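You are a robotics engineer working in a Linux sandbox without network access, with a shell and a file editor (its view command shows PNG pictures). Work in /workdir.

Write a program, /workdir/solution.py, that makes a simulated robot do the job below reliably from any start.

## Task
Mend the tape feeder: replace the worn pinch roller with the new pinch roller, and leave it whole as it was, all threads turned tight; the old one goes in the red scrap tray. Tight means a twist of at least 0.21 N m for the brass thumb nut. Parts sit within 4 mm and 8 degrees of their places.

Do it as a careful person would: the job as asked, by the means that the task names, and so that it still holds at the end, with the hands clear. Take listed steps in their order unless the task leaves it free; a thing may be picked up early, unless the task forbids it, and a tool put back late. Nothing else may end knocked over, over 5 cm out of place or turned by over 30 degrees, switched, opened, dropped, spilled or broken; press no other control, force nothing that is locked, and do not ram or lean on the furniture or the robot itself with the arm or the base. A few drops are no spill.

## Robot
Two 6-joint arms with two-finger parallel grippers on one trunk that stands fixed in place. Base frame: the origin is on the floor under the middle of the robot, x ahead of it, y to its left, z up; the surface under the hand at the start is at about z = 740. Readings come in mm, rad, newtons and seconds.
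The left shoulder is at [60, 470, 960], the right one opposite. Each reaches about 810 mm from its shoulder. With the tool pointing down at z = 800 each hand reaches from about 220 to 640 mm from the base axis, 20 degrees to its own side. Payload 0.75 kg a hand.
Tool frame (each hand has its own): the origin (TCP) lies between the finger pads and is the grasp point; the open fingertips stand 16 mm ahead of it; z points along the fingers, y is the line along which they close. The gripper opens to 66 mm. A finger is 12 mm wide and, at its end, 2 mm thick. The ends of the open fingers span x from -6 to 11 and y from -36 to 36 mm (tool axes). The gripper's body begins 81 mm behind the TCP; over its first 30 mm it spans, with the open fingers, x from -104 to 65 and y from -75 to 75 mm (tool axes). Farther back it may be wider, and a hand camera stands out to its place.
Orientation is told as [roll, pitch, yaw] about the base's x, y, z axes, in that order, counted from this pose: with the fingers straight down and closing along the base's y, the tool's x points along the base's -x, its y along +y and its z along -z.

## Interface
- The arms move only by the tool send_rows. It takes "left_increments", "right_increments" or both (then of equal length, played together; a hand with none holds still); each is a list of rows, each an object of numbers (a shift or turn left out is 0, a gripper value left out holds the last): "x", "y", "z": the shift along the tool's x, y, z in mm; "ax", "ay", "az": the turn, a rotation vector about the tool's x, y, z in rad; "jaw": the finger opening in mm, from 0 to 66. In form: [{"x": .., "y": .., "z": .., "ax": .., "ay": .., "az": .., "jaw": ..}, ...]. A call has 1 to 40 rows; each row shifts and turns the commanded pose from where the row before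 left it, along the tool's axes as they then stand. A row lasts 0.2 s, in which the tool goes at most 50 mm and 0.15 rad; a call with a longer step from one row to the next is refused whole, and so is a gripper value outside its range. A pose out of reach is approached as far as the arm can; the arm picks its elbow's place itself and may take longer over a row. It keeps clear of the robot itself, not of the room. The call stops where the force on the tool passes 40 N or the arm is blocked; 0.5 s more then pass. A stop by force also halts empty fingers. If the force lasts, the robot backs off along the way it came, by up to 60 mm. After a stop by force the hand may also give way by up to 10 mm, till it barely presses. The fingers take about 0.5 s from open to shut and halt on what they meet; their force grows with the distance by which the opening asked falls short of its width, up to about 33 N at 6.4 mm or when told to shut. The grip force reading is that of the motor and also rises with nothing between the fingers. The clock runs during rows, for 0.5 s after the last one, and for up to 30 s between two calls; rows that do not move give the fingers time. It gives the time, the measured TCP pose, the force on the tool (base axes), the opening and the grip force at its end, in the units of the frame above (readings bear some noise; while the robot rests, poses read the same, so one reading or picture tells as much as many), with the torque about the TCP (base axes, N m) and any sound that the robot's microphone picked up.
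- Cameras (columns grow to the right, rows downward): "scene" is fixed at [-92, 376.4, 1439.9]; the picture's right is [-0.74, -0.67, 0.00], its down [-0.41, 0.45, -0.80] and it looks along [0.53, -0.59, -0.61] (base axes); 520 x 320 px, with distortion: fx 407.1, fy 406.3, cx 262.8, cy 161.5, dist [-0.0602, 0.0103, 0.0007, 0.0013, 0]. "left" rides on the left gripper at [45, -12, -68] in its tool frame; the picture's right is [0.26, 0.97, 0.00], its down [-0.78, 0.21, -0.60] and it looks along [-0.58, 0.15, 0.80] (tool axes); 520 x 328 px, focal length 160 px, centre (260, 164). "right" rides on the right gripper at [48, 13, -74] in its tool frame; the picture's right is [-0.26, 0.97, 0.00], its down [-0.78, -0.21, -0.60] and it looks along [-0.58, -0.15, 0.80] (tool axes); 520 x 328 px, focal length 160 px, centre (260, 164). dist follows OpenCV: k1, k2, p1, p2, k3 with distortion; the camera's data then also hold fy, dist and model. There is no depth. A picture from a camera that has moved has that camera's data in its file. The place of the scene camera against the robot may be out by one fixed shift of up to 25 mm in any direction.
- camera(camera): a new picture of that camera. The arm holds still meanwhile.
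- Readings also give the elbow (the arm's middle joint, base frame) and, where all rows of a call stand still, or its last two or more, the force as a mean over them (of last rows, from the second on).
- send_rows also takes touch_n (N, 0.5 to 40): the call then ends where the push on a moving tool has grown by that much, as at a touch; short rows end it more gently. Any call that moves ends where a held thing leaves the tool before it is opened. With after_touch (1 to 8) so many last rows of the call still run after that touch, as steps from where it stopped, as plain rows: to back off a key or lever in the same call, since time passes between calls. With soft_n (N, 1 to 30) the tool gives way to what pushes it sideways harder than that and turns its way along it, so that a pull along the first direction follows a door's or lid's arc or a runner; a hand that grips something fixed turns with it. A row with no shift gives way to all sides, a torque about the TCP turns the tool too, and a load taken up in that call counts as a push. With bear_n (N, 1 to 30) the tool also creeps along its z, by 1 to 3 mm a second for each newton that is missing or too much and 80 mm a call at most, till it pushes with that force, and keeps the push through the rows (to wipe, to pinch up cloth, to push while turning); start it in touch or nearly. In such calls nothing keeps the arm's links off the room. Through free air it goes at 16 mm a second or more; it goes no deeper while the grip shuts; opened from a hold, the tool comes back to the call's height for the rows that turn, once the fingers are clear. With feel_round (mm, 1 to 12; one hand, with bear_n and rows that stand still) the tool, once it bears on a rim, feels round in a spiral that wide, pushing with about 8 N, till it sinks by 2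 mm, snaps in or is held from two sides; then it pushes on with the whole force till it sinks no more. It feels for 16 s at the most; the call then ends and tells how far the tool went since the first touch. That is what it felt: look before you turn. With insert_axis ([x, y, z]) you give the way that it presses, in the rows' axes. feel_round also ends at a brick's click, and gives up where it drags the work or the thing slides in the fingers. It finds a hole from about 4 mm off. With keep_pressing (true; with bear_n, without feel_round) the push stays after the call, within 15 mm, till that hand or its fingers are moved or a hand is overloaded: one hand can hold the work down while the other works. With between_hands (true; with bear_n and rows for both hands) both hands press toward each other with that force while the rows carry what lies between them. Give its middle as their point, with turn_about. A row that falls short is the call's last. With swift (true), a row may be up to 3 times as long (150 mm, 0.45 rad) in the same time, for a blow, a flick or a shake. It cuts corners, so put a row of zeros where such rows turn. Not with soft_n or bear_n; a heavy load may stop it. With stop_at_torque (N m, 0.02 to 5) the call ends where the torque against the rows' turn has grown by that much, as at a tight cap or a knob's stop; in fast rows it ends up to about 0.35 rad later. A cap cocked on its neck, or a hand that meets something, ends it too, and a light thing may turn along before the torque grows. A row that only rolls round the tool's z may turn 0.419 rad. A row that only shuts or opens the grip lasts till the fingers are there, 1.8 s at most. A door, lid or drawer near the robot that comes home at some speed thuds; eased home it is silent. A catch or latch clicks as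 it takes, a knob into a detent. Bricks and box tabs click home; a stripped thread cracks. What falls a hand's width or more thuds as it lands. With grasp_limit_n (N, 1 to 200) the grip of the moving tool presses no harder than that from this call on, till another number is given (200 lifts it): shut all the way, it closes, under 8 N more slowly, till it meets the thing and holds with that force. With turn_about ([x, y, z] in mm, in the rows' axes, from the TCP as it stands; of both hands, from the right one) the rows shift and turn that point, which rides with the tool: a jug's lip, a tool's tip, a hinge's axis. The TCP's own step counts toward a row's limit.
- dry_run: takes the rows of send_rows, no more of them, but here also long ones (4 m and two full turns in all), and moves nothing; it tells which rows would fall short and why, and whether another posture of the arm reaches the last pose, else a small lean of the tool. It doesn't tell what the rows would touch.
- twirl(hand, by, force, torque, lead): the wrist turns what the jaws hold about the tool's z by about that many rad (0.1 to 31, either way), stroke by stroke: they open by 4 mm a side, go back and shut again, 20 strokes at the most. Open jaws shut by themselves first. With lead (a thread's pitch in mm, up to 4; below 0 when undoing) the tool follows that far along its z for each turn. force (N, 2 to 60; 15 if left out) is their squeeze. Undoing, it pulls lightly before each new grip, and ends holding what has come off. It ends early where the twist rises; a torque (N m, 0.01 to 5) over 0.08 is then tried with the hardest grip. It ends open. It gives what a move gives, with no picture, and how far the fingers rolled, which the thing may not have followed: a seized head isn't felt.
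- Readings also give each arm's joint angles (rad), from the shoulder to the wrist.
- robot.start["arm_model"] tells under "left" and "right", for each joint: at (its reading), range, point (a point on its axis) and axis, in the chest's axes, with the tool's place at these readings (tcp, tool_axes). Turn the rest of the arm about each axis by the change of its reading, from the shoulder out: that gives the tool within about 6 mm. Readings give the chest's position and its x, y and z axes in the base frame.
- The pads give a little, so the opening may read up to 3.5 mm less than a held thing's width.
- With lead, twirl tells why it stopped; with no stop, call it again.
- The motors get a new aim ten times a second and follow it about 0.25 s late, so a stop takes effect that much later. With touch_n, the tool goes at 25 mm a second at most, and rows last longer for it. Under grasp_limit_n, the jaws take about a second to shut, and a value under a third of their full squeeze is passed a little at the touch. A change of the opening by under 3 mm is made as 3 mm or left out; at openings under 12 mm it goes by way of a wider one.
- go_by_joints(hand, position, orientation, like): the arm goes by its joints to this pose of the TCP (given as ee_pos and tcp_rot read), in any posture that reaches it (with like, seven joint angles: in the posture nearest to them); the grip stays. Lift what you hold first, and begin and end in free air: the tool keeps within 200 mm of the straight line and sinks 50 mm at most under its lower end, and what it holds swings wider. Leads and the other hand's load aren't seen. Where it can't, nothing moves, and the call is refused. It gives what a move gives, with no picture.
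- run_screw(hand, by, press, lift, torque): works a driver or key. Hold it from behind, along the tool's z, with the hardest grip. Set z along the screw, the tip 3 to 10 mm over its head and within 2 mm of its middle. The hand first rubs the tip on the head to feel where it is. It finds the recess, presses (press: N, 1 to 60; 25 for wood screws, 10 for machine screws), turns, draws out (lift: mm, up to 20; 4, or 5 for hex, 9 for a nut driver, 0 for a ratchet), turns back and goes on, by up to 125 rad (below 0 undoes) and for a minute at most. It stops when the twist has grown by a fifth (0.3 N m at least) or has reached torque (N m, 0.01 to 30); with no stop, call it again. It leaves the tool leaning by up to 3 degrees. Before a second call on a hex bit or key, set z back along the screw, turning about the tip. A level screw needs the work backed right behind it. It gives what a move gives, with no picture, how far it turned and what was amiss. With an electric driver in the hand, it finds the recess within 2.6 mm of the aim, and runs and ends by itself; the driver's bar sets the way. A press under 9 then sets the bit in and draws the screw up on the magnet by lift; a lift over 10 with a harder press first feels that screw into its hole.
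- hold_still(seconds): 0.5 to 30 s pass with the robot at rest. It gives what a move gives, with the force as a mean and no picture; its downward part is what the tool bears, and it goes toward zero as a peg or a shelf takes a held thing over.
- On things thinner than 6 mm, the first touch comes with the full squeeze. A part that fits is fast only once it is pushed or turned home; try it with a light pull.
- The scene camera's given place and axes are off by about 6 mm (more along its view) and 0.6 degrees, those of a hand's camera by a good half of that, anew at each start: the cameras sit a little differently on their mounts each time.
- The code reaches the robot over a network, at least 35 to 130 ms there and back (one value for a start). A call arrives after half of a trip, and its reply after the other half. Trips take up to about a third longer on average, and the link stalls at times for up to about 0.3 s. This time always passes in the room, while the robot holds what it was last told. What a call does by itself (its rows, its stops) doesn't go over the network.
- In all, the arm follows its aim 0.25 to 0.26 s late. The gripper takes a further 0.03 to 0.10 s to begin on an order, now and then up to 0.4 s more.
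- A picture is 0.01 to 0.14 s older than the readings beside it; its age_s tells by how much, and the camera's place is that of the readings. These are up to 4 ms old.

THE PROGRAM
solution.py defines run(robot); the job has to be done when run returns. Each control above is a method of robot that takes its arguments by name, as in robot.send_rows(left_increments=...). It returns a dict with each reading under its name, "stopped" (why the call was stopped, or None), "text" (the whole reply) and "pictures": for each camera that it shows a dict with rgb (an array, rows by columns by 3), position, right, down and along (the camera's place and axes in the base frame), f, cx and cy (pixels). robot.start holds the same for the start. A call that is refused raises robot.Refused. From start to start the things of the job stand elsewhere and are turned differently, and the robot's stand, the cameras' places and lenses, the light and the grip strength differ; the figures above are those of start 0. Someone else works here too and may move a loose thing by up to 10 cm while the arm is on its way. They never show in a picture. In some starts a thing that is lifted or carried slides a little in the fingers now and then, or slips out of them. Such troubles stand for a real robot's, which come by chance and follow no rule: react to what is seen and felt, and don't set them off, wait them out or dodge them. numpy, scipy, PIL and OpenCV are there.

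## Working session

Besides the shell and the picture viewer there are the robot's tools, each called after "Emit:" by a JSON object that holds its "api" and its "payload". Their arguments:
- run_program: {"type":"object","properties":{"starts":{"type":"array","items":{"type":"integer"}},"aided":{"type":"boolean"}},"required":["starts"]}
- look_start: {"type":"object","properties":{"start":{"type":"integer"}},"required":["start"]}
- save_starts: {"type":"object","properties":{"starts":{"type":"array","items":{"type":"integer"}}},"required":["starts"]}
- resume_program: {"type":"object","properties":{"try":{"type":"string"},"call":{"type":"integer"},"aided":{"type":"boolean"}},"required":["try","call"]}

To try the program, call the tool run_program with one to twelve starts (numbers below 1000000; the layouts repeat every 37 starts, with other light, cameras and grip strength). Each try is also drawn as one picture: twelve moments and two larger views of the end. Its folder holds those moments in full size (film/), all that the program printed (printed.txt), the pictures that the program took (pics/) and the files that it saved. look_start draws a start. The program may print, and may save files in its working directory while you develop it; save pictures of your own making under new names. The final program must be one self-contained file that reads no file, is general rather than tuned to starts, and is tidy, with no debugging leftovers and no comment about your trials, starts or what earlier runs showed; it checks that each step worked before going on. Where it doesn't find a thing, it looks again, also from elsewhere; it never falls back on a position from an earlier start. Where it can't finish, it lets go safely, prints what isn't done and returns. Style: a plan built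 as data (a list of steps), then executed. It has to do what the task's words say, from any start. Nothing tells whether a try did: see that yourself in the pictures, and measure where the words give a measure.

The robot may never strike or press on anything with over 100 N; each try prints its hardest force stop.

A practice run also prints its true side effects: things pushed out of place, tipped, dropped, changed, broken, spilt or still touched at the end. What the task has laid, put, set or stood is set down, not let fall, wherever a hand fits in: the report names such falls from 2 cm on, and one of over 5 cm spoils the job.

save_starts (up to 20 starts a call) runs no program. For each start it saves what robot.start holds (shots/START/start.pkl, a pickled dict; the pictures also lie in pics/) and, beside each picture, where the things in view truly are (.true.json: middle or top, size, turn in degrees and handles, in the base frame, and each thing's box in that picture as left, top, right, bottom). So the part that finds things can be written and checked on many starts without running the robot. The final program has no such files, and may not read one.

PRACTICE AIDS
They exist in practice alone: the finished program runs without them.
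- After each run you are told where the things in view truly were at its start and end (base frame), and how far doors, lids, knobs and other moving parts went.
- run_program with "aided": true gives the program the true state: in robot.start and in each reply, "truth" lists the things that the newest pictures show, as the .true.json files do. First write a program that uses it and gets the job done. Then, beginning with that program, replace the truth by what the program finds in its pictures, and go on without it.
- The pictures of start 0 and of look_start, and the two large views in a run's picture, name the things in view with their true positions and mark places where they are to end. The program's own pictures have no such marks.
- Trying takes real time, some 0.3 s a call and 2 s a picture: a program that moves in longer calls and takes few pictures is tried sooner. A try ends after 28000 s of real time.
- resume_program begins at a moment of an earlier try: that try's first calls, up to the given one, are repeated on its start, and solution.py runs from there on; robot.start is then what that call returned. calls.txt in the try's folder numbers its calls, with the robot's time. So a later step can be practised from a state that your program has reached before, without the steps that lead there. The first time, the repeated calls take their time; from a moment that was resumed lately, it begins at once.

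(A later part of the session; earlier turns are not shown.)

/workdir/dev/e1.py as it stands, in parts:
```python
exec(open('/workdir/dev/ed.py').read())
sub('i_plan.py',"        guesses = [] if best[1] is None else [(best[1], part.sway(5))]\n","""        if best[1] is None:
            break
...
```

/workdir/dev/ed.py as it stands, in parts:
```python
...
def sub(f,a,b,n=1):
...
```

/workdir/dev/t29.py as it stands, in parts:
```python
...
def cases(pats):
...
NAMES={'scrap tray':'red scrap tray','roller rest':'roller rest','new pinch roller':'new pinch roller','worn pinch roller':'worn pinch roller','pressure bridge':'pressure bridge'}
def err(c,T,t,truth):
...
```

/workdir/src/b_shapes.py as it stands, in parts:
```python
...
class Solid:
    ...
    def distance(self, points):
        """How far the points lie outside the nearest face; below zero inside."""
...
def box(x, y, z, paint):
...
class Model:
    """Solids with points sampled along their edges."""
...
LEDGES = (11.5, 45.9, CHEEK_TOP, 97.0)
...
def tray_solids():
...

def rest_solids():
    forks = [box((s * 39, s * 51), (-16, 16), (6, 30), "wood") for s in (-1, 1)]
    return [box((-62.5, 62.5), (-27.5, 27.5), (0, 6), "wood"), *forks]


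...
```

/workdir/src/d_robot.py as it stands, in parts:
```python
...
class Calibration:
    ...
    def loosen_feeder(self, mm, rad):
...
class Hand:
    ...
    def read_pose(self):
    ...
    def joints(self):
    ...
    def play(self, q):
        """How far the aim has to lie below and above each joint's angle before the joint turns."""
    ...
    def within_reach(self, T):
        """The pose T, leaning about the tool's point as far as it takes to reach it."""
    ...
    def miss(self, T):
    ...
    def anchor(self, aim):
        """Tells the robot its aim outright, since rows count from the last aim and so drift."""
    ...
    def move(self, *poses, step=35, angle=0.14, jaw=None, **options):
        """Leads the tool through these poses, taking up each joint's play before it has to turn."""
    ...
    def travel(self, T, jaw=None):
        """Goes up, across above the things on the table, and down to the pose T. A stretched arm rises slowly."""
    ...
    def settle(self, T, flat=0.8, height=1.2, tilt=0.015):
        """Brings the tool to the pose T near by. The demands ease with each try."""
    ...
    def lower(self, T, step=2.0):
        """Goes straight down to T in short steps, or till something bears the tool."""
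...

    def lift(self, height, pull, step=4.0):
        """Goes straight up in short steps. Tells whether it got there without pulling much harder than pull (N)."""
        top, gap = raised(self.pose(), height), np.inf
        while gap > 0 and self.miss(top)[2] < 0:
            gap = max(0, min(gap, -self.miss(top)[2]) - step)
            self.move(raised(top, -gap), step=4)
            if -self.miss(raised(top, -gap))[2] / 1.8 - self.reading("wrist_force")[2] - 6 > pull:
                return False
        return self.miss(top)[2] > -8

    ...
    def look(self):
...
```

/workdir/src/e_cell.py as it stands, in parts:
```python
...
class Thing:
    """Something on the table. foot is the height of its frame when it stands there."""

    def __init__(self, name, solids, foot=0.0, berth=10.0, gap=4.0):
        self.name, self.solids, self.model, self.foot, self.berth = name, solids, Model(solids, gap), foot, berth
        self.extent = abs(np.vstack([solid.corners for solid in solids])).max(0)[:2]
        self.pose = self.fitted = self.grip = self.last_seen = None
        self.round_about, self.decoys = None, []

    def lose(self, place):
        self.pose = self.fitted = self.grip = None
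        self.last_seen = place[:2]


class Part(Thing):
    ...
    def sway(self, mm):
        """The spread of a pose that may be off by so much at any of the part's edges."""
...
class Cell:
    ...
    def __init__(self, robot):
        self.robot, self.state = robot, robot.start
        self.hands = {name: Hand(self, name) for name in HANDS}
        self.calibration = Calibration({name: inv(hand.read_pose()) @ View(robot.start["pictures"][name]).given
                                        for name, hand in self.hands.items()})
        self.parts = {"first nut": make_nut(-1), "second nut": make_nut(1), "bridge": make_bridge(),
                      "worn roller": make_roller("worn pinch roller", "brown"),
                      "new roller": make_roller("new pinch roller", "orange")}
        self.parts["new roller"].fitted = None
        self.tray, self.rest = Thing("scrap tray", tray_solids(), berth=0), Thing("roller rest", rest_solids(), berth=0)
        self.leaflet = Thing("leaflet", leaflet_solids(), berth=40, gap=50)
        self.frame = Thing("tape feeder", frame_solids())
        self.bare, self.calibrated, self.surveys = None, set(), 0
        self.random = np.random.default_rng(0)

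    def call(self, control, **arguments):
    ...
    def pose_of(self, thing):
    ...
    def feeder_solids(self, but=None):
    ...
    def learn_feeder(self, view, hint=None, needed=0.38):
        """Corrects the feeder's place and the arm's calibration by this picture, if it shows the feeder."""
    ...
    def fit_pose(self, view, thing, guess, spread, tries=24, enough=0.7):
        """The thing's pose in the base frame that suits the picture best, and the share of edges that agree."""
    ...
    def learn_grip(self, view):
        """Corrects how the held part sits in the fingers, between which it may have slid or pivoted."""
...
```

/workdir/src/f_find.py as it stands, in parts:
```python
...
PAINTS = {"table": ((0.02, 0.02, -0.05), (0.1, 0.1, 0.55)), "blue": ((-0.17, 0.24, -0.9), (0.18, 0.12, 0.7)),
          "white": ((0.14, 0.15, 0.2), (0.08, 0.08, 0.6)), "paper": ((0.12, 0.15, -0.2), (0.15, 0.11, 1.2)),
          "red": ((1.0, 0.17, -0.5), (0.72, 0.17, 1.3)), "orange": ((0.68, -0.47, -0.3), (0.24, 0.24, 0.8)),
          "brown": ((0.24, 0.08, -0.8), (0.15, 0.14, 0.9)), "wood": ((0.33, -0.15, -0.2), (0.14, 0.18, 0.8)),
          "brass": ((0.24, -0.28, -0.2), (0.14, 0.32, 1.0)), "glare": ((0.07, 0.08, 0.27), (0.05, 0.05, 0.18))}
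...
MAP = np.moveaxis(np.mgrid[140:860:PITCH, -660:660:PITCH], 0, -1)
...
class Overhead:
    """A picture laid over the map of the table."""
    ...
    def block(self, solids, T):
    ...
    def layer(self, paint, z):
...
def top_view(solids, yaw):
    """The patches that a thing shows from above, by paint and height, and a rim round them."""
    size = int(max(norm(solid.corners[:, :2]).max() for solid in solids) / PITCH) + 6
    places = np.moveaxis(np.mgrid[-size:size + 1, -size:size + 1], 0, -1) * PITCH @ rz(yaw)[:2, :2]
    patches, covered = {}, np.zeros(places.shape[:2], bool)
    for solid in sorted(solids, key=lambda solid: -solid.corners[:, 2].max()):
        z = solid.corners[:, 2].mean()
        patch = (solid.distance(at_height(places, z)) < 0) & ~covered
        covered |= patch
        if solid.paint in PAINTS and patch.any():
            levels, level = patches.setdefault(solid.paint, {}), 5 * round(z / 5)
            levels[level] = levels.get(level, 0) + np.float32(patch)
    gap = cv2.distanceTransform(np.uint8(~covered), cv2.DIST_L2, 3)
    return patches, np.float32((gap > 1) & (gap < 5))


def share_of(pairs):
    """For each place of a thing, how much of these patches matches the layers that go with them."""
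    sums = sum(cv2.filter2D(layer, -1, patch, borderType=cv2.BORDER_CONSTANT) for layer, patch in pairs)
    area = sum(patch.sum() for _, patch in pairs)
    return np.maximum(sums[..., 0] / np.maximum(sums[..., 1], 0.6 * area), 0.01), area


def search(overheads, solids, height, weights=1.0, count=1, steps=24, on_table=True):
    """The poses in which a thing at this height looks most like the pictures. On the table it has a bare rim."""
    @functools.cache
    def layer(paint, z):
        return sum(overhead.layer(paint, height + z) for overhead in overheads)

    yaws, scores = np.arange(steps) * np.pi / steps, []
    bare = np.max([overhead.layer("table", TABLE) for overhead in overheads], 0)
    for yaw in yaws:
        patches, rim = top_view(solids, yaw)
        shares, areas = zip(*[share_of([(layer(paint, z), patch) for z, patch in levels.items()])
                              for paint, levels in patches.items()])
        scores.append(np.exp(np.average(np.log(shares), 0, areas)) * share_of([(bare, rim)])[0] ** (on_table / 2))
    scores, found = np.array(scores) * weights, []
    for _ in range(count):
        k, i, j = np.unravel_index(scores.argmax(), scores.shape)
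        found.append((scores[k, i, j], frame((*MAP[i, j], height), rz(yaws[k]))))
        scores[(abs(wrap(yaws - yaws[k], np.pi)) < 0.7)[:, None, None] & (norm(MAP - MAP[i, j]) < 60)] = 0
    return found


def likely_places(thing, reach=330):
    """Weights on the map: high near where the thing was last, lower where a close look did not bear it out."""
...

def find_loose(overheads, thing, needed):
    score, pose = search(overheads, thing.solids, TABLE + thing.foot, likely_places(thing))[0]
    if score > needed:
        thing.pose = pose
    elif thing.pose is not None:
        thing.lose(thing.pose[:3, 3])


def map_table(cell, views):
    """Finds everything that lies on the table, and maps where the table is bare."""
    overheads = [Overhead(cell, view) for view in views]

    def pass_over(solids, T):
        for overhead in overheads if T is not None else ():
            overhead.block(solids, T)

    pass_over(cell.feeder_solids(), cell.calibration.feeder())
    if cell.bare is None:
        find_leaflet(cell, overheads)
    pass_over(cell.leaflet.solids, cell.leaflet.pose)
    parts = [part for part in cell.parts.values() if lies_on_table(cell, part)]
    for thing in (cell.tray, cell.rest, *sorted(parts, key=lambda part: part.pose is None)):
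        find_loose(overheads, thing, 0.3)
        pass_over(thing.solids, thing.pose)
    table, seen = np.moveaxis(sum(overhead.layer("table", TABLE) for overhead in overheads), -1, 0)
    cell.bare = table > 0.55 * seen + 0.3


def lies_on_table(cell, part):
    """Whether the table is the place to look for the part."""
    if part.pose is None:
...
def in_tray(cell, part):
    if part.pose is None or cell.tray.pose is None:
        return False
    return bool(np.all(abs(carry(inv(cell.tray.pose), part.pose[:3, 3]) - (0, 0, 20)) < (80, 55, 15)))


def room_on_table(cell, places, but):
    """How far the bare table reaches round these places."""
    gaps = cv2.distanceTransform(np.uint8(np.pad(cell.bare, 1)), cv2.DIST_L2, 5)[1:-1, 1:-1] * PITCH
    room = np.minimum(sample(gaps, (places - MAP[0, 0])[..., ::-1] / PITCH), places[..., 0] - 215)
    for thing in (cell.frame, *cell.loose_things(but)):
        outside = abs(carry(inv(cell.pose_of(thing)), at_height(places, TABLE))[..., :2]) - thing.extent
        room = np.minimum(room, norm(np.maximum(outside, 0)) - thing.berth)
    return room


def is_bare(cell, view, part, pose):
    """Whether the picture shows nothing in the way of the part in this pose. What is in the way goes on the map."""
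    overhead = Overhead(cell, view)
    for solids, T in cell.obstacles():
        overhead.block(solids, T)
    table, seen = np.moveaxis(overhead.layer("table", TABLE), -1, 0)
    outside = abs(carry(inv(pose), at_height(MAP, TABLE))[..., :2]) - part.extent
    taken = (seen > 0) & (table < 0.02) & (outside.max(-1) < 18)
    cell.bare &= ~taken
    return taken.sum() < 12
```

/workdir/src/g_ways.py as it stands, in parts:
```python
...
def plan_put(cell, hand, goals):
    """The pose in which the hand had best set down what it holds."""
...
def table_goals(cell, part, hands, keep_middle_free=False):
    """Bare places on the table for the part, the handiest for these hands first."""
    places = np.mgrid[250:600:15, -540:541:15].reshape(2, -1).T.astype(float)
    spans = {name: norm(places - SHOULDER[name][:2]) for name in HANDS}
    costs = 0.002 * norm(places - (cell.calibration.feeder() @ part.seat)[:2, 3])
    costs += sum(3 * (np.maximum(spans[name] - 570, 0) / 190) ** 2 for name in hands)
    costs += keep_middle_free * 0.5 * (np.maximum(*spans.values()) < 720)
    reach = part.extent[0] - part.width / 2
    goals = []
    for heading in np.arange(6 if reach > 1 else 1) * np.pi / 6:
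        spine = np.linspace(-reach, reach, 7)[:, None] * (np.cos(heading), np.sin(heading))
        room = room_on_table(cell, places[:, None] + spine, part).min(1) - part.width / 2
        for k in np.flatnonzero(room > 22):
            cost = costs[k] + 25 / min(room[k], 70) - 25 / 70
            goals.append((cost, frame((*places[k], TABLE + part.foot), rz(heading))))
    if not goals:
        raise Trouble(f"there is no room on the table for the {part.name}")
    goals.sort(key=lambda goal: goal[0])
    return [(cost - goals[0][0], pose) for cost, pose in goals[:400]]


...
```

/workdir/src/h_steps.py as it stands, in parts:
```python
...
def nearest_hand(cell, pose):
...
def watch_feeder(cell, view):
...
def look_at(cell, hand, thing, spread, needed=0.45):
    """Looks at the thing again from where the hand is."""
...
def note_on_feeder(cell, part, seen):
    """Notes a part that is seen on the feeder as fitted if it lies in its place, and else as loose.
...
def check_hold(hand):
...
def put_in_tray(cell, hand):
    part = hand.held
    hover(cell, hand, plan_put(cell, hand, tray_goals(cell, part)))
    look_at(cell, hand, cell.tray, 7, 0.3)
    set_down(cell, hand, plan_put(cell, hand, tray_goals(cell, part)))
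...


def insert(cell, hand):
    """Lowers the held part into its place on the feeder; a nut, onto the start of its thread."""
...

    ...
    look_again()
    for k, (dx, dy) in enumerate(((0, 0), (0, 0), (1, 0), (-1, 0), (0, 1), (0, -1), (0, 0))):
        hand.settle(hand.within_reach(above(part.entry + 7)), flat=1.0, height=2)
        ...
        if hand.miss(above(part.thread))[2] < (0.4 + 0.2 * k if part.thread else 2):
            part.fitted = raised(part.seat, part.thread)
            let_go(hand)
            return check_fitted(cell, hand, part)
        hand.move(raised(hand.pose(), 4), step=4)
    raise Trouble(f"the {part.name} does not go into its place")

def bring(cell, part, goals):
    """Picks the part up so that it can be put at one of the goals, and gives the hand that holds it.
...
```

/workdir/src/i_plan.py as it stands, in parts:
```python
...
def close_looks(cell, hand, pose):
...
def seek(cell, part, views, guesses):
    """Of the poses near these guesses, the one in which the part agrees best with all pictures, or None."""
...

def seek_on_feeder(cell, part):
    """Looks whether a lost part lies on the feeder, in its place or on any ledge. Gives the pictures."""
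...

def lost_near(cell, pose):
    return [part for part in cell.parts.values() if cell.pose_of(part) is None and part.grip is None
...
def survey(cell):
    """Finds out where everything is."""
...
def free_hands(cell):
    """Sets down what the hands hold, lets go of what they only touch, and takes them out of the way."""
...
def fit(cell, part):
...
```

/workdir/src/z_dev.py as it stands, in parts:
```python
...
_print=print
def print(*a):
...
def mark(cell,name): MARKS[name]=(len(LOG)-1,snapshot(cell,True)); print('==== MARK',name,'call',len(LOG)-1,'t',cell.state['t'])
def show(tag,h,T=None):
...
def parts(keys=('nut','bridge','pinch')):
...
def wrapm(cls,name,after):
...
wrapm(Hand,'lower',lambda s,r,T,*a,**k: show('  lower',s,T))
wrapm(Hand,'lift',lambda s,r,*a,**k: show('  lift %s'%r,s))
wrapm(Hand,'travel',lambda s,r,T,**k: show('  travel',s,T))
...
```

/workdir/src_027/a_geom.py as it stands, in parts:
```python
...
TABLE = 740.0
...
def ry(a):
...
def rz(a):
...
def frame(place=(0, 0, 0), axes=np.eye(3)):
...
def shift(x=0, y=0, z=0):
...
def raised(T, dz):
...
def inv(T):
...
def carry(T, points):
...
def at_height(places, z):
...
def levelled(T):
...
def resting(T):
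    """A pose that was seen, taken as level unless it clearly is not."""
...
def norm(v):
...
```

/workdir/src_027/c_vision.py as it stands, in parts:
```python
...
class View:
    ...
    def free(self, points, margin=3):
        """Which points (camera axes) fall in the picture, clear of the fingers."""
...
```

```bash
cd /workdir; python3 - <<'E'
exec(open('/workdir/dev/ed.py').read())
sub('b_shapes.py','def rest_solids','''def tray_hull():
    """The tray's opening and its floor: from above, both look red from every side."""
    return [box((-90, 90), (-65, 65), (34, 36), "red"), box((-77, 77), (-52, 52), (0, 2), "red")]


def rest_solids''')
sub('e_cell.py','''    """Something on the table. foot is the height of its frame when it stands there."""

    def __init__(self, name, solids, foot=0.0, berth=10.0, gap=4.0):
        self.name, self.solids, self.model, self.foot, self.berth = name, solids, Model(solids, gap), foot, berth
''','''    """Something on the table.

    foot: the height of its frame when it stands there; berth: the room that is left round it;
    hull: the solids by whose paints it is found.
    """

    def __init__(self, name, solids, foot=0.0, berth=10.0, gap=4.0, hull=None):
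        self.name, self.solids, self.model, self.foot, self.berth = name, solids, Model(solids, gap), foot, berth
        self.hull = hull or solids
''')
sub('e_cell.py','''        self.tray, self.rest = Thing("scrap tray", tray_solids(), berth=0), Thing("roller rest", rest_solids(), berth=0)
''','''        self.tray = Thing("scrap tray", tray_solids(), berth=0, hull=tray_hull())
        self.rest = Thing("roller rest", rest_solids(), berth=0)
''')
sub('e_cell.py','''    def lose(self, place):''','''    def beyond(self, pose, places):
        """How far these places on the table lie beyond its ends and its sides, when it has this pose."""
        return abs(carry(inv(pose), at_height(places, pose[2, 3]))[..., :2]) - self.extent

    def lose(self, place):''')
between('f_find.py','    patches, covered = {}','def share_of','''    patches, paints = {}, np.full(places.shape[:2], "", object)
    for solid in sorted(solids, key=lambda solid: -solid.corners[:, 2].max()):
        z = solid.corners[:, 2].mean()
        patch = (solid.distance(at_height(places, z)) < 0) & ((paints == "") | (paints == solid.paint))
        paints[patch] = solid.paint
        if solid.paint in PAINTS and patch.any():
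            levels, level = patches.setdefault(solid.paint, {}), 5 * round(z / 5)
            levels[level] = np.maximum(levels.get(level, 0), np.float32(patch))
    gap = cv2.distanceTransform(np.uint8(paints == ""), cv2.DIST_L2, 3)
    return patches, np.float32((gap > 1) & (gap < 5))


''')
sub('f_find.py','''    bare = np.max([overhead.layer("table", TABLE) for overhead in overheads], 0)
''','''    top = min(height + max(solid.corners[:, 2].max() for solid in solids), TABLE + 35)
    bare = np.max([overhead.layer("table", z) for overhead in overheads for z in (TABLE, top)], 0)
''')
between('f_find.py','def find_loose','def map_table','''def edge_support(cell, overheads, thing, pose):
    """How well the thing's edges near this pose agree with the nearest pictures that show it."""
    showing = [overhead for overhead in overheads
               if overhead.view.free(carry(overhead.into_camera @ pose, thing.model.points)).mean() > 0.7]
    showing.sort(key=lambda overhead: norm(carry(overhead.into_camera, pose[:3, 3])))
    shares = [cell.fit_pose(overhead.view, thing, pose, [3, 3, 1, 0.01, 0.01, 0.04], 3)[1] for overhead in showing[:4]]
    return np.mean(sorted([0.15, 0.15, *shares])[-2:])


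def find_loose(cell, overheads, thing):
    """Of the places where the thing's colours lie, takes the one that its edges bear out best."""
    steps = 1 if thing.round_about == 2 else 24
    found = search(overheads, thing.hull, TABLE + thing.foot, likely_places(thing), 3, steps)
    found = [(score * (0.5 + edge_support(cell, overheads, thing, pose)), pose) for score, pose in found if score > 0.28]
    if found:
        thing.pose = max(found, key=lambda place: place[0])[1]
    elif thing.pose is not None:
        thing.lose(thing.pose[:3, 3])


''')
sub('f_find.py','find_loose(overheads, thing, 0.3)','find_loose(cell, overheads, thing)')
sub('f_find.py','''"""Finds everything that lies on the table, and maps where the table is bare."""''','''"""Finds everything that lies on the table, and maps where the table is bare or bears only the parts."""''')
sub('f_find.py','''    cell.bare = table > 0.55 * seen + 0.3
''','''    cell.bare = table > 0.55 * seen + 0.3
    for part in parts:
        if part.pose is not None:
            cell.bare |= part.beyond(part.pose, MAP).max(-1) < 14
''')
sub('f_find.py','''        outside = abs(carry(inv(cell.pose_of(thing)), at_height(places, TABLE))[..., :2]) - thing.extent
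        room = np.minimum(room, norm(np.maximum(outside, 0)) - thing.berth)
''','''        room = np.minimum(room, norm(np.maximum(thing.beyond(levelled(cell.pose_of(thing)), places), 0)) - thing.berth)
''')
sub('f_find.py','''    outside = abs(carry(inv(pose), at_height(MAP, TABLE))[..., :2]) - part.extent
    taken = (seen > 0) & (table < 0.02) & (outside.max(-1) < 18)
''','''    taken = (seen > 0) & (table < 0.02) & (part.beyond(pose, MAP).max(-1) < 18)
''')
sub('f_find.py','''    return bool(np.all(abs(carry(inv(cell.tray.pose), part.pose[:3, 3]) - (0, 0, 20)) < (80, 55, 15)))
''','''    return bool(np.all(abs(carry(inv(cell.tray.pose), part.pose[:3, 3]) - (0, 0, 19)) < (80, 55, 10)))
''')
sub('g_ways.py','''        for k in np.flatnonzero(room > 22):
''','''        for k in np.flatnonzero((room > 10) & (np.max([spans[name] for name in hands], 0) < 740)):
''')
sub('h_steps.py','look_at(cell, hand, cell.tray, 7, 0.3)','look_at(cell, hand, cell.tray, 7, 0.37)')
between('i_plan.py','def seek_on_feeder','def lost_near','''def colour_guesses(overheads, part, middle, ledges):
    """Where the part's colours lie near this middle, were it resting at each of these heights."""
    near = norm(MAP - middle[:2, 3]) < 110
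    return [(pose, part.sway(4)) for ledge in ledges
            for score, pose in search(overheads, part.solids, TABLE + ledge + part.foot, near, on_table=False) if score > 0.3]


def seek_on_feeder(cell, part):
    """Looks whether a lost part lies on the feeder, in its place or on any ledge. Gives the pictures."""
    cell.calibration.loosen_feeder(1.0, 0.01)
    between = cell.calibration.feeder() @ shift(part.seat[0, 3] / 2)
    views = list(close_looks(cell, nearest_hand(cell, between), between))
    views = [view for view in views if cell.learn_feeder(view)] or views
    feeder, overheads = cell.calibration.feeder(), [Overhead(cell, view) for view in views]
    for overhead in overheads:
        overhead.block([solid for solid in cell.feeder_solids() if solid.paint == part.solids[0].paint], feeder)
    guesses = [(feeder @ raised(part.seat, height), part.sway(mm))
               for height, mm in ((part.thread / 2, 2), (part.entry - 3, 2), (0.7 * part.entry, 5))]
    seen = seek(cell, part, views, guesses + colour_guesses(overheads, part, feeder, LEDGES))
    if seen is not None:
        note_on_feeder(cell, part, seen)
    return views


def seek_in_tray(cell, part):
    """Looks whether a lost part lies in the tray, or leans on its rim."""
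    tray = cell.tray.pose
    views = list(close_looks(cell, nearest_hand(cell, tray), tray))
    guesses = [(tray @ shift(0, y, 4 + part.foot), [10, 8, 1.5, 0.02, 0.02, 0.15]) for y in (-24, 0, 24)]
    for pose, spread in colour_guesses([Overhead(cell, view) for view in views], part, tray, (4, 16)):
        guesses += [(pose @ frame(axes=ry(lean)), spread) for lean in (-0.3, 0, 0.3)]
    seen = seek(cell, part, views, guesses)
    if seen is not None:
        part.pose = resting(seen)


''')
E
cd src; ./mk; cd ../dev; cat > t32.py <<'E'
from t29 import *
import time
rows=[]
for name,c,vs,truth in cases(sys.argv[1:]):
    t0=time.time(); lg.map_table(c,vs); out=[]
    for th in (c.tray,c.rest,*c.parts.values()):
        t=truth.get(NAMES.get(th.name))
        if t and th.fitted is None and (th in (c.tray,c.rest) or t['centre'][2]<760 and th.grip is None):
            if th.pose is None: out.append(th.name+' LOST'); continue
            e=err(c,th.pose,t,truth)
            if e[0]>12 or e[1]>12: out.append('%s %.0f %.0f'%(th.name,*e))
    nuts=[np.array(t['centre']) for v in vs for t in v.truth or [] if t['name']=='brass thumb nut' and 'centre' in t]
    for k in ('first nut','second nut'):
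        p=c.parts[k]
        if p.fitted is None and (p.pose is None or min([norm(n-p.pose[:3,3]) for n in nuts]+[999])>22): out.append(k+(' LOST' if p.pose is None else ' off'))
    print(name,'%.0fs'%(time.time()-t0),out,flush=True)
E
nohup python3 t32.py 029_start1016 029_start1034 029_start33 029_start0 027_start28 027_start19 027_start26 027_start27 027_start24 027_start25 027_start30 020_start1[3-9] > /tmp/o32 2>&1 &
cd ../src; cat > x1.py <<'E'
RESUME=('029_start1016','7')
def experiment(cell):
    part=cell.parts['bridge']
    hand=bring(cell,part,[(0,cell.calibration.feeder()@part.seat)])
    seat = inv(cell.calibration.feeder()) @ plan_put(cell, hand, [(0, cell.calibration.feeder() @ part.seat)])
    def above(height, dx=0.0, dy=0.0, yaw=0.0):
        return cell.calibration.feeder() @ frame((dx, dy, height),rz(yaw)) @ seat @ inv(part.grip)
    def look_again():
        view = hand.look(); watch_feeder(cell, view); cell.learn_grip(view)
    hand.travel(hand.within_reach(above(part.entry + 35))); look_again()
    for method in ('feel','wiggle'):
      for off in ((0,0,0),(1.5,0,0),(0,1.5,0),(0,0,.02),(0,0,-.02),(-1.5,-1.5,0.01)):
        hand.settle(hand.within_reach(above(part.entry + 7)), flat=1.0, height=2); look_again()
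        hand.settle(above(part.entry + 2.5, *off), flat=0.35, height=1.2, tilt=0.008)
        hand.lower(above(part.thread - 3, *off)); h0=hand.miss(above(0))[2]; t0=cell.state['t']; n=0
        if h0>part.entry-3:
            if method=='feel':
                r=cell.call('send_rows',**{hand.name+'_increments':[{'z':0.0}]*2},bear_n=8,feel_round=3,insert_axis=(hand.read_pose()[:3,:3].T@(0,0,-1)).tolist())
                print('FEEL',[l for l in r['text'].split('\n') if not l.startswith(('t:','left','right','chest'))]); hand.aim=hand.joints(); hand.anchor(hand.aim+hand.play(hand.aim).mean(0))
            else:
                for n,a in enumerate(np.arange(24)*1.05):
                    rad=0.8+0.06*n
                    hand.move(above(h0-3,off[0]+rad*np.cos(a),off[1]+rad*np.sin(a),off[2]+0.02*np.sin(0.6*a)),step=3)
                    if hand.miss(above(0))[2]<h0-1.8: break
            h1=hand.miss(above(0))[2]
            if h1<h0-1.5:
                T=hand.pose(); hand.lower(raised(T,-h1-3))
        else: h1=None
        _print('RES',method,off,'%.1f'%h0,h1 and '%.1f'%h1,'end %.1f'%hand.miss(above(0))[2],'n',n,'t %.0f'%(cell.state['t']-t0),(inv(above(0))@hand.pose())[:2,3].round(1))
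        print('RES',method,off); hand.look()
        hand.lift(part.entry+5-hand.miss(above(0))[2],28)
E
./mk x1.py
```

```text
(no output)
```

Emit:
{"api": "resume_program", "payload": {"try": "029_start1016", "call": 392, "aided": true}}

```text
start 1016: the program ran to its end; ended at 947 s after 355 calls; force stops 0; side effects: feed bridge is still touched; picture: runs/030_start1016/film.png
truly, at the start (base frame, mm): tape feeder frame middle [335.0, 118.0, 794.0], turned -76.0 degrees; drive roller middle [335.0, 118.0, 772.0], turned -76.0 degrees; new pinch roller middle [487.0, 81.0, 758.0], turned 11.0 degrees; pressure bridge middle [335.0, 118.0, 826.0], turned -76.0 degrees; brass thumb nut middle [318.0, 186.0, 843.0], turned -76.0 degrees; brass thumb nut middle [352.0, 51.0, 843.0], turned -76.0 degrees; worn pinch roller middle [335.0, 118.0, 806.0], turned -76.0 degrees; red scrap tray top [432.0, -106.0, 744.0], turned 147.0 degrees; red scrap tray middle [432.0, -106.0, 760.0], turned 147.0 degrees; roller rest middle [525.0, 300.0, 755.0], turned -90.0 degrees
truly, at the end (base frame, mm): tape feeder frame middle [335.0, 118.0, 794.0], turned -76.0 degrees; drive roller middle [335.0, 118.0, 772.0], turned -76.0 degrees; new pinch roller middle [336.0, 117.0, 806.0], turned 104.0 degrees; pressure bridge middle [335.0, 118.0, 850.0], turned -76.0 degrees; brass thumb nut middle [467.0, 167.0, 746.0], turned -89.0 degrees; worn pinch roller middle [443.0, -110.0, 762.0], turned -33.0 degrees; red scrap tray top [433.0, -105.0, 744.0], turned 146.0 degrees; roller rest middle [525.0, 300.0, 755.0], turned -90.0 degrees; red scrap tray middle [433.0, -105.0, 760.0], turned 146.0 degrees; square sign block middle [355.0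, -470.0, 755.0], turned -104.0 degrees; size letter block middle [355.0, -550.0, 755.0], turned -10.0 degrees; aluminium spacer middle [430.0, -470.0, 751.0], turned -85.0 degrees; thumb nut middle [430.0, -550.0, 745.0], turned 0.0 degrees; cotton word block middle [510.0, -465.0, 755.0], turned -84.0 degrees; wash tub block middle [505.0, -550.0, 755.0], turned -82.0 degrees
RES feel (0, 0, 0) 19.7 -0.5 end -0.5 n 0 t 8 [0.9 0.9]
RES feel (1.5, 0, 0) 20.5 -0.5 end -0.6 n 0 t 10 [0.6 0.4]
RES feel (0, 1.5, 0) 20.8 -0.6 end -0.6 n 0 t 10 [ 0.9 -1.2]
RES feel (0, 0, 0.02) 20.5 -0.6 end -0.6 n 0 t 12 [ 1.2 -0.4]
RES feel (0, 0, -0.02) 20.3 -0.3 end -0.3 n 0 t 7 [ 0.5 -0. ]
RES feel (-1.5, -1.5, 0.01) -0.4 None end -0.4 n 0 t 0 [ 1.1 -0.7]
RES wiggle (0, 0, 0) 20.1 16.2 end -0.3 n 5 t 14 [ 0.5 -0.7]
RES wiggle (1.5, 0, 0) 20.6 20.7 end 20.7 n 23 t 23 [-6.  -0.7]
RES wiggle (0, 1.5, 0) 20.7 20.6 end 20.6 n 23 t 24 [-6.1  2.1]
RES wiggle (0, 0, 0.02) 20.3 16.1 end -0.2 n 6 t 14 [0.3 0.5]
RES wiggle (0, 0, -0.02) 19.0 15.2 end -0.4 n 4 t 12 [0.4 0.2]
RES wiggle (-1.5, -1.5, 0.01) -0.2 None end -0.2 n 0 t 0 [ 0.6 -0.8]
```

```bash
cd /workdir; grep -E "FEEL|\[call" runs/030_start1016/out.txt | cut -c1-420 | head -6; cat /tmp/o32
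```

```text
  [call 421 send_rows] stopped in row 2 (left hand): it sank and bears again, or is held from two sides; the commanded pose is now the measured one ['the left tool went since the first touch: [0.0, 0.2, -20.3]', 'stopped in row 2 (left hand): it sank and bears again, or is held from two sides; the commanded pose is now the measured one']
FEEL ['the left tool went since the first touch: [0.0, 0.2, -20.3]', 'stopped in row 2 (left hand): it sank and bears again, or is held from two sides; the commanded pose is now the measured one']
  [call 440 send_rows] stopped in row 2 (left hand): it sank and bears again, or is held from two sides; the commanded pose is now the measured one ['the left tool went since the first touch: [-1.3, 3.4, -21.1]', 'stopped in row 2 (left hand): it sank and bears again, or is held from two sides; the commanded pose is now the measured one']
FEEL ['the left tool went since the first touch: [-1.3, 3.4, -21.1]', 'stopped in row 2 (left hand): it sank and bears again, or is held from two sides; the commanded pose is now the measured one']
  [call 462 send_rows] stopped in row 2 (left hand): it sank and bears again, or is held from two sides; the commanded pose is now the measured one ['the left tool went since the first touch: [-3.8, 0.1, -21.1]', 'stopped in row 2 (left hand): it sank and bears again, or is held from two sides; the commanded pose is now the measured one']
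FEEL ['the left tool went since the first touch: [-3.8, 0.1, -21.1]', 'stopped in row 2 (left hand): it sank and bears again, or is held from two sides; the commanded pose is now the measured one']
020_start13 0 18s []
020_start13 2 recover 133 13s ['first nut LOST']
020_start13 8 recover 626 9s []
020_start14 0 18s ['new pinch roller 3 14']
020_start14 5 recover 282 17s []
020_start15 0 18s []
020_start15 9 recover 511 11s []
020_start15 9 recover 561 8s []
020_start16 0 16s []
020_start17 0 15s []
020_start17 5 recover 272 15s ['scrap tray 14 3', 'new pinch roller 13 11']
020_start17 5 recover 322 15s []
020_start17 5 recover 377 16s []
020_start17 5 recover 428 18s []
020_start17 5 recover 478 15s []
020_start18 0 15s []
020_start18 8 recover 364 10s []
027_start19 0 17s ['scrap tray 13 7']
027_start19 8 recover 377 9s []
027_start24 0 12s []
027_start24 5 recover 293 17s []
027_start24 6 recover 366 18s ['scrap tray 13 0']
027_start25 0 18s []
027_start25 9 recover 538 10s []
027_start26 0 20s []
027_start26 9 recover 768 10s ['second nut LOST']
027_start27 0 16s []
027_start27 5 recover 287 17s []
027_start28 0 18s []
027_start28 4 recover 250 17s ['new pinch roller 13 17']
027_start28 4 recover 301 16s ['new pinch roller 11 17']
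027_start28 6 recover 418 13s ['pressure bridge 13 0']
027_start28 6 recover 475 14s ['new pinch roller 13 2']
027_start28 6 recover 513 17s []
027_start28 6 recover 570 16s ['new pinch roller 3 13']
027_start30 0 16s []
027_start30 6 recover 307 14s []
029_start0 0 15s []
029_start1016 0 15s []
029_start1016 6 recover 299 15s []
029_start1034 0 12s []
029_start1034 2 recover 139 9s ['first nut LOST']
029_start1034 2 recover 199 10s []
029_start1034 5 recover 414 19s []
029_start1034 6 recover 495 15s []
029_start1034 6 recover 530 15s []
029_start1034 6 recover 585 13s []
029_start33 0 10s []
```

```bash
cd /workdir; python3 - <<'E'
exec(open('/workdir/dev/ed.py').read())
sub('d_robot.py','''    def lift(self, height''','''    def feel_down(self):
        """Feels round under a light push till what the fingers hold drops into its place."""
        self.cell.call("send_rows", **{f"{self.name}_increments": [{"z": 0.0}] * 2}, bear_n=8, feel_round=3,
                       insert_axis=(-self.read_pose()[2, :3]).tolist())
        self.aim = self.joints()

    def lift(self, height''')
between('h_steps.py','''    def above(height, dx''','''    def look_again''','''    slack = 0.5 if part.thread else 1.5

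    def above(height):
        return cell.calibration.feeder() @ raised(seat, height) @ inv(part.grip)

''')
sub('h_steps.py','''@ part.seat)])

    slack''','''@ part.seat)])
    slack''')
between('h_steps.py','''    for k, (dx, dy) in enumerate''','''            part.fitted = raised(part.seat, part.thread)''','''    for ease in (0.7, 0.9, 1.2, 1.5):
        hand.settle(hand.within_reach(above(part.entry + 7)), flat=1.0, height=2)
        look_again()
        hand.settle(above(part.entry + 2.5), flat=0.35, height=1.2, tilt=0.008)
        hand.lower(above(part.thread - 3))
        if hand.miss(above(part.thread))[2] > slack:
            hand.feel_down()
        check_hold(hand)
        if hand.miss(above(part.thread))[2] < slack + ease:
''')
sub('h_steps.py','''        hand.move(raised(hand.pose(), 4), step=4)
    raise''','''        hand.lift(max(4, -hand.miss(above(part.entry + 4))[2]), 28)
    raise''')
between('f_find.py','def edge_support','def map_table','''def by_edges(cell, overheads, thing, pose):
    """How well the thing's edges agree with the nearest pictures that show this pose, and the pose that they give."""
    showing = [overhead for overhead in overheads
               if overhead.view.free(carry(overhead.into_camera @ pose, thing.model.points)).mean() > 0.7]
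    showing.sort(key=lambda overhead: norm(carry(overhead.into_camera, pose[:3, 3])))
    fits = [cell.fit_pose(overhead.view, thing, pose, [3, 3, 1, 0.01, 0.01, 0.07], 3) for overhead in showing[:4]]
    (_, second), (seen, share) = sorted(fits + [(pose, 0.15)] * 2, key=lambda fit: fit[1])[-2:]
    return (share + second) / 2, raised(levelled(seen), pose[2, 3] - seen[2, 3]) if share > 0.55 else pose


def find_loose(cell, overheads, thing):
    """Of the places where the thing's colours lie, takes the one that its edges bear out best."""
    steps, best = 1 if thing.round_about == 2 else 24, (0, None)
    for score, pose in search(overheads, thing.hull, TABLE + thing.foot, likely_places(thing), 3, steps):
        if score > 0.28:
            share, pose = by_edges(cell, overheads, thing, pose)
            best = max(best, (score * (0.5 + share), pose), key=lambda place: place[0])
    if best[1] is not None:
        thing.pose = best[1]
    elif thing.pose is not None:
        thing.lose(thing.pose[:3, 3])


''')
sub('z_dev.py',"wrapm(Hand,'lift',","wrapm(Hand,'feel_down',lambda s,r: show('  FEEL',s))\nwrapm(Hand,'lift',")
E
cd src; sed -n '/^def insert/,/^def bring/p' h_steps.py; cat > x1.py <<'E'
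RESUME=('029_start1016','6')
def trial(cell,part,offs):
    hand=bring(cell,part,[(0,cell.calibration.feeder()@part.seat)])
    seat = inv(cell.calibration.feeder()) @ plan_put(cell, hand, [(0, cell.calibration.feeder() @ part.seat)])
    def above(height, dx=0.0, dy=0.0, yaw=0.0):
        return cell.calibration.feeder() @ shift(dx, dy, height) @ seat @ frame(axes=rz(yaw)) @ inv(part.grip)
    def look_again():
        view = hand.look(); watch_feeder(cell, view); cell.learn_grip(view)
    hand.travel(hand.within_reach(above(part.entry + 35))); look_again()
    for off in offs:
        hand.settle(hand.within_reach(above(part.entry + 7)), flat=1.0, height=2); look_again()
        hand.settle(above(part.entry + 2.5, *off), flat=0.35, height=1.2, tilt=0.008)
        hand.lower(above(part.thread - 3, *off)); h0=hand.miss(above(part.thread))[2]; t0=cell.state['t']
        hand.feel_down(); txt=cell.state['stopped']; h1=hand.miss(above(part.thread))[2]; hand.look()
        tr=[t['centre'][2] for t in LOG[-1][2]['truth'] if 'centre' in t and part.name[-6:] in t['name'] and t['centre'][2]>800]
        _print('RES',part.name,off,'%.1f %.1f'%(h0,h1),'t %.0f'%(cell.state['t']-t0),(txt or '')[30:75],tr,part.grip[:3,3].round(1))
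        hand.lift(max(4, -hand.miss(above(part.entry + 4))[2]), 28)
    insert(cell,hand)
def experiment(cell):
    try: trial(cell,cell.parts['new roller'],((0,0),(0,4),(4.5,0),(0,-3,.06)))
    except Trouble as e:
        _print(e); free_hands(cell); survey(cell); trial(cell,cell.parts['new roller'],((0,0),(0,4),(4.5,0),(0,-3,.06)))
    fit(cell,cell.parts['bridge']); mark(cell,'8')
    trial(cell,cell.parts['first nut'],((0,0),(2,0),(0,2),(-2,0),(0,-2.5),(2,2),(0,0)))
E
./mk x1.py
```

```text
def insert(cell, hand):
    """Lowers the held part into its place on the feeder; a nut, onto the start of its thread."""
    part = hand.held
    seat = inv(cell.calibration.feeder()) @ plan_put(cell, hand, [(0, cell.calibration.feeder() @ part.seat)])
    slack = 0.5 if part.thread else 1.5

    def above(height):
        return cell.calibration.feeder() @ raised(seat, height) @ inv(part.grip)

    def look_again():
        check_hold(hand)
        view = hand.look()
        watch_feeder(cell, view)
        if not cell.learn_grip(view):
            raise Trouble(f"the {part.name} does not sit in the fingers as it should")
        check_put(cell, hand, above(0))

    hand.travel(hand.within_reach(above(part.entry + 35)))
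    look_again()
    for ease in (0.7, 0.9, 1.2, 1.5):
        hand.settle(hand.within_reach(above(part.entry + 7)), flat=1.0, height=2)
        look_again()
        hand.settle(above(part.entry + 2.5), flat=0.35, height=1.2, tilt=0.008)
        hand.lower(above(part.thread - 3))
        if hand.miss(above(part.thread))[2] > slack:
            hand.feel_down()
        check_hold(hand)
        if hand.miss(above(part.thread))[2] < slack + ease:
            part.fitted = raised(part.seat, part.thread)
            let_go(hand)
            return check_fitted(cell, hand, part)
        hand.lift(max(4, -hand.miss(above(part.entry + 4))[2]), 28)
    raise Trouble(f"the {part.name} does not go into its place")


def bring(cell, part, goals):
```

Emit:
{"api": "resume_program", "payload": {"try": "029_start1016", "call": 291, "aided": true}}

```text
start 1016: the program ran to its end; ended at 890 s after 296 calls; force stops 0; side effects: none; picture: runs/031_start1016/film.png
truly, at the start (base frame, mm): tape feeder frame middle [335.0, 118.0, 794.0], turned -76.0 degrees; drive roller middle [335.0, 118.0, 772.0], turned -76.0 degrees; new pinch roller middle [487.0, 81.0, 758.0], turned 11.0 degrees; pressure bridge middle [335.0, 118.0, 826.0], turned -76.0 degrees; brass thumb nut middle [318.0, 186.0, 843.0], turned -76.0 degrees; brass thumb nut middle [352.0, 51.0, 843.0], turned -76.0 degrees; worn pinch roller middle [335.0, 118.0, 806.0], turned -76.0 degrees; red scrap tray top [432.0, -106.0, 744.0], turned 147.0 degrees; red scrap tray middle [432.0, -106.0, 760.0], turned 147.0 degrees; roller rest middle [525.0, 300.0, 755.0], turned -90.0 degrees
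truly, at the end (base frame, mm): tape feeder frame middle [335.0, 119.0, 794.0], turned -76.0 degrees; drive roller middle [334.0, 120.0, 772.0], turned -76.0 degrees; new pinch roller middle [336.0, 117.0, 806.0], turned 104.0 degrees; pressure bridge middle [336.0, 118.0, 826.0], turned -76.0 degrees; brass thumb nut middle [318.0, 186.0, 849.0], turned 150.0 degrees; brass thumb nut middle [467.0, 167.0, 746.0], turned -89.0 degrees; worn pinch roller middle [443.0, -110.0, 762.0], turned -33.0 degrees; red scrap tray top [433.0, -105.0, 744.0], turned 146.0 degrees; roller rest middle [525.0, 300.0, 755.0], turned -90.0 degrees; square sign block middle [355.0, -470.0, 755.0], turned -104.0 degrees; size letter block middle [355.0, -550.0, 755.0], turned -10.0 degrees; red scrap tray middle [433.0, -105.0, 760.0], turned 146.0 degrees; aluminium spacer middle [430.0, -470.0, 751.0], turned -85.0 degrees; thumb nut middle [430.0, -550.0, 745.0], turned 0.0 degrees; cotton word block middle [510.0, -465.0, 755.0], turned -84.0 degrees; wash tub block middle [505.0, -550.0, 755.0], turned -82.0 degrees
the new pinch roller is not where it was
RES new pinch roller (0, 0) 0.3 -0.2 t 17  [806.0] [ 4.3 -0.2  8.4]
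RES new pinch roller (0, 4) 16.9 -0.2 t 6 it sank and bears again, or is held from two  [806.0] [ 4.3 -0.2  8.1]
RES new pinch roller (4.5, 0) 29.9 24.1 t 12 it sank and bears again, or is held from two  [830.0] [ 4.3 -0.2  8.1]
RES new pinch roller (0, -3, 0.06) 30.0 0.2 t 6 it sank and bears again, or is held from two  [807.0] [ 4.3 -0.3  7.9]
RES thumb nut (0, 0) 4.5 -0.6 t 7 it sank and bears again, or is held from two  [849.0] [-1.5  0.  13.1]
RES thumb nut (2, 0) 4.5 -1.2 t 11 it sank and bears again, or is held from two  [849.0] [-1.8  0.1 13.3]
RES thumb nut (0, 2) 4.4 -0.4 t 7 it sank and bears again, or is held from two  [849.0] [-1.6  0.1 12.6]
RES thumb nut (-2, 0) 4.6 -0.6 t 6 it sank and bears again, or is held from two  [849.0] [-1.8  0.1 12.6]
RES thumb nut (0, -2.5) 4.4 -0.6 t 8 it sank and bears again, or is held from two  [849.0] [-1.7  0.  12.5]
RES thumb nut (2, 2) 4.8 -0.6 t 11 it sank and bears again, or is held from two  [849.0] [-1.6  0.1 12.2]
RES thumb nut (0, 0) -0.6 -1.2 t 17  [849.0] [-1.8  0.1 12.3]
```

```bash
cd /workdir/src; ./mk
```

```text
(no output)
```

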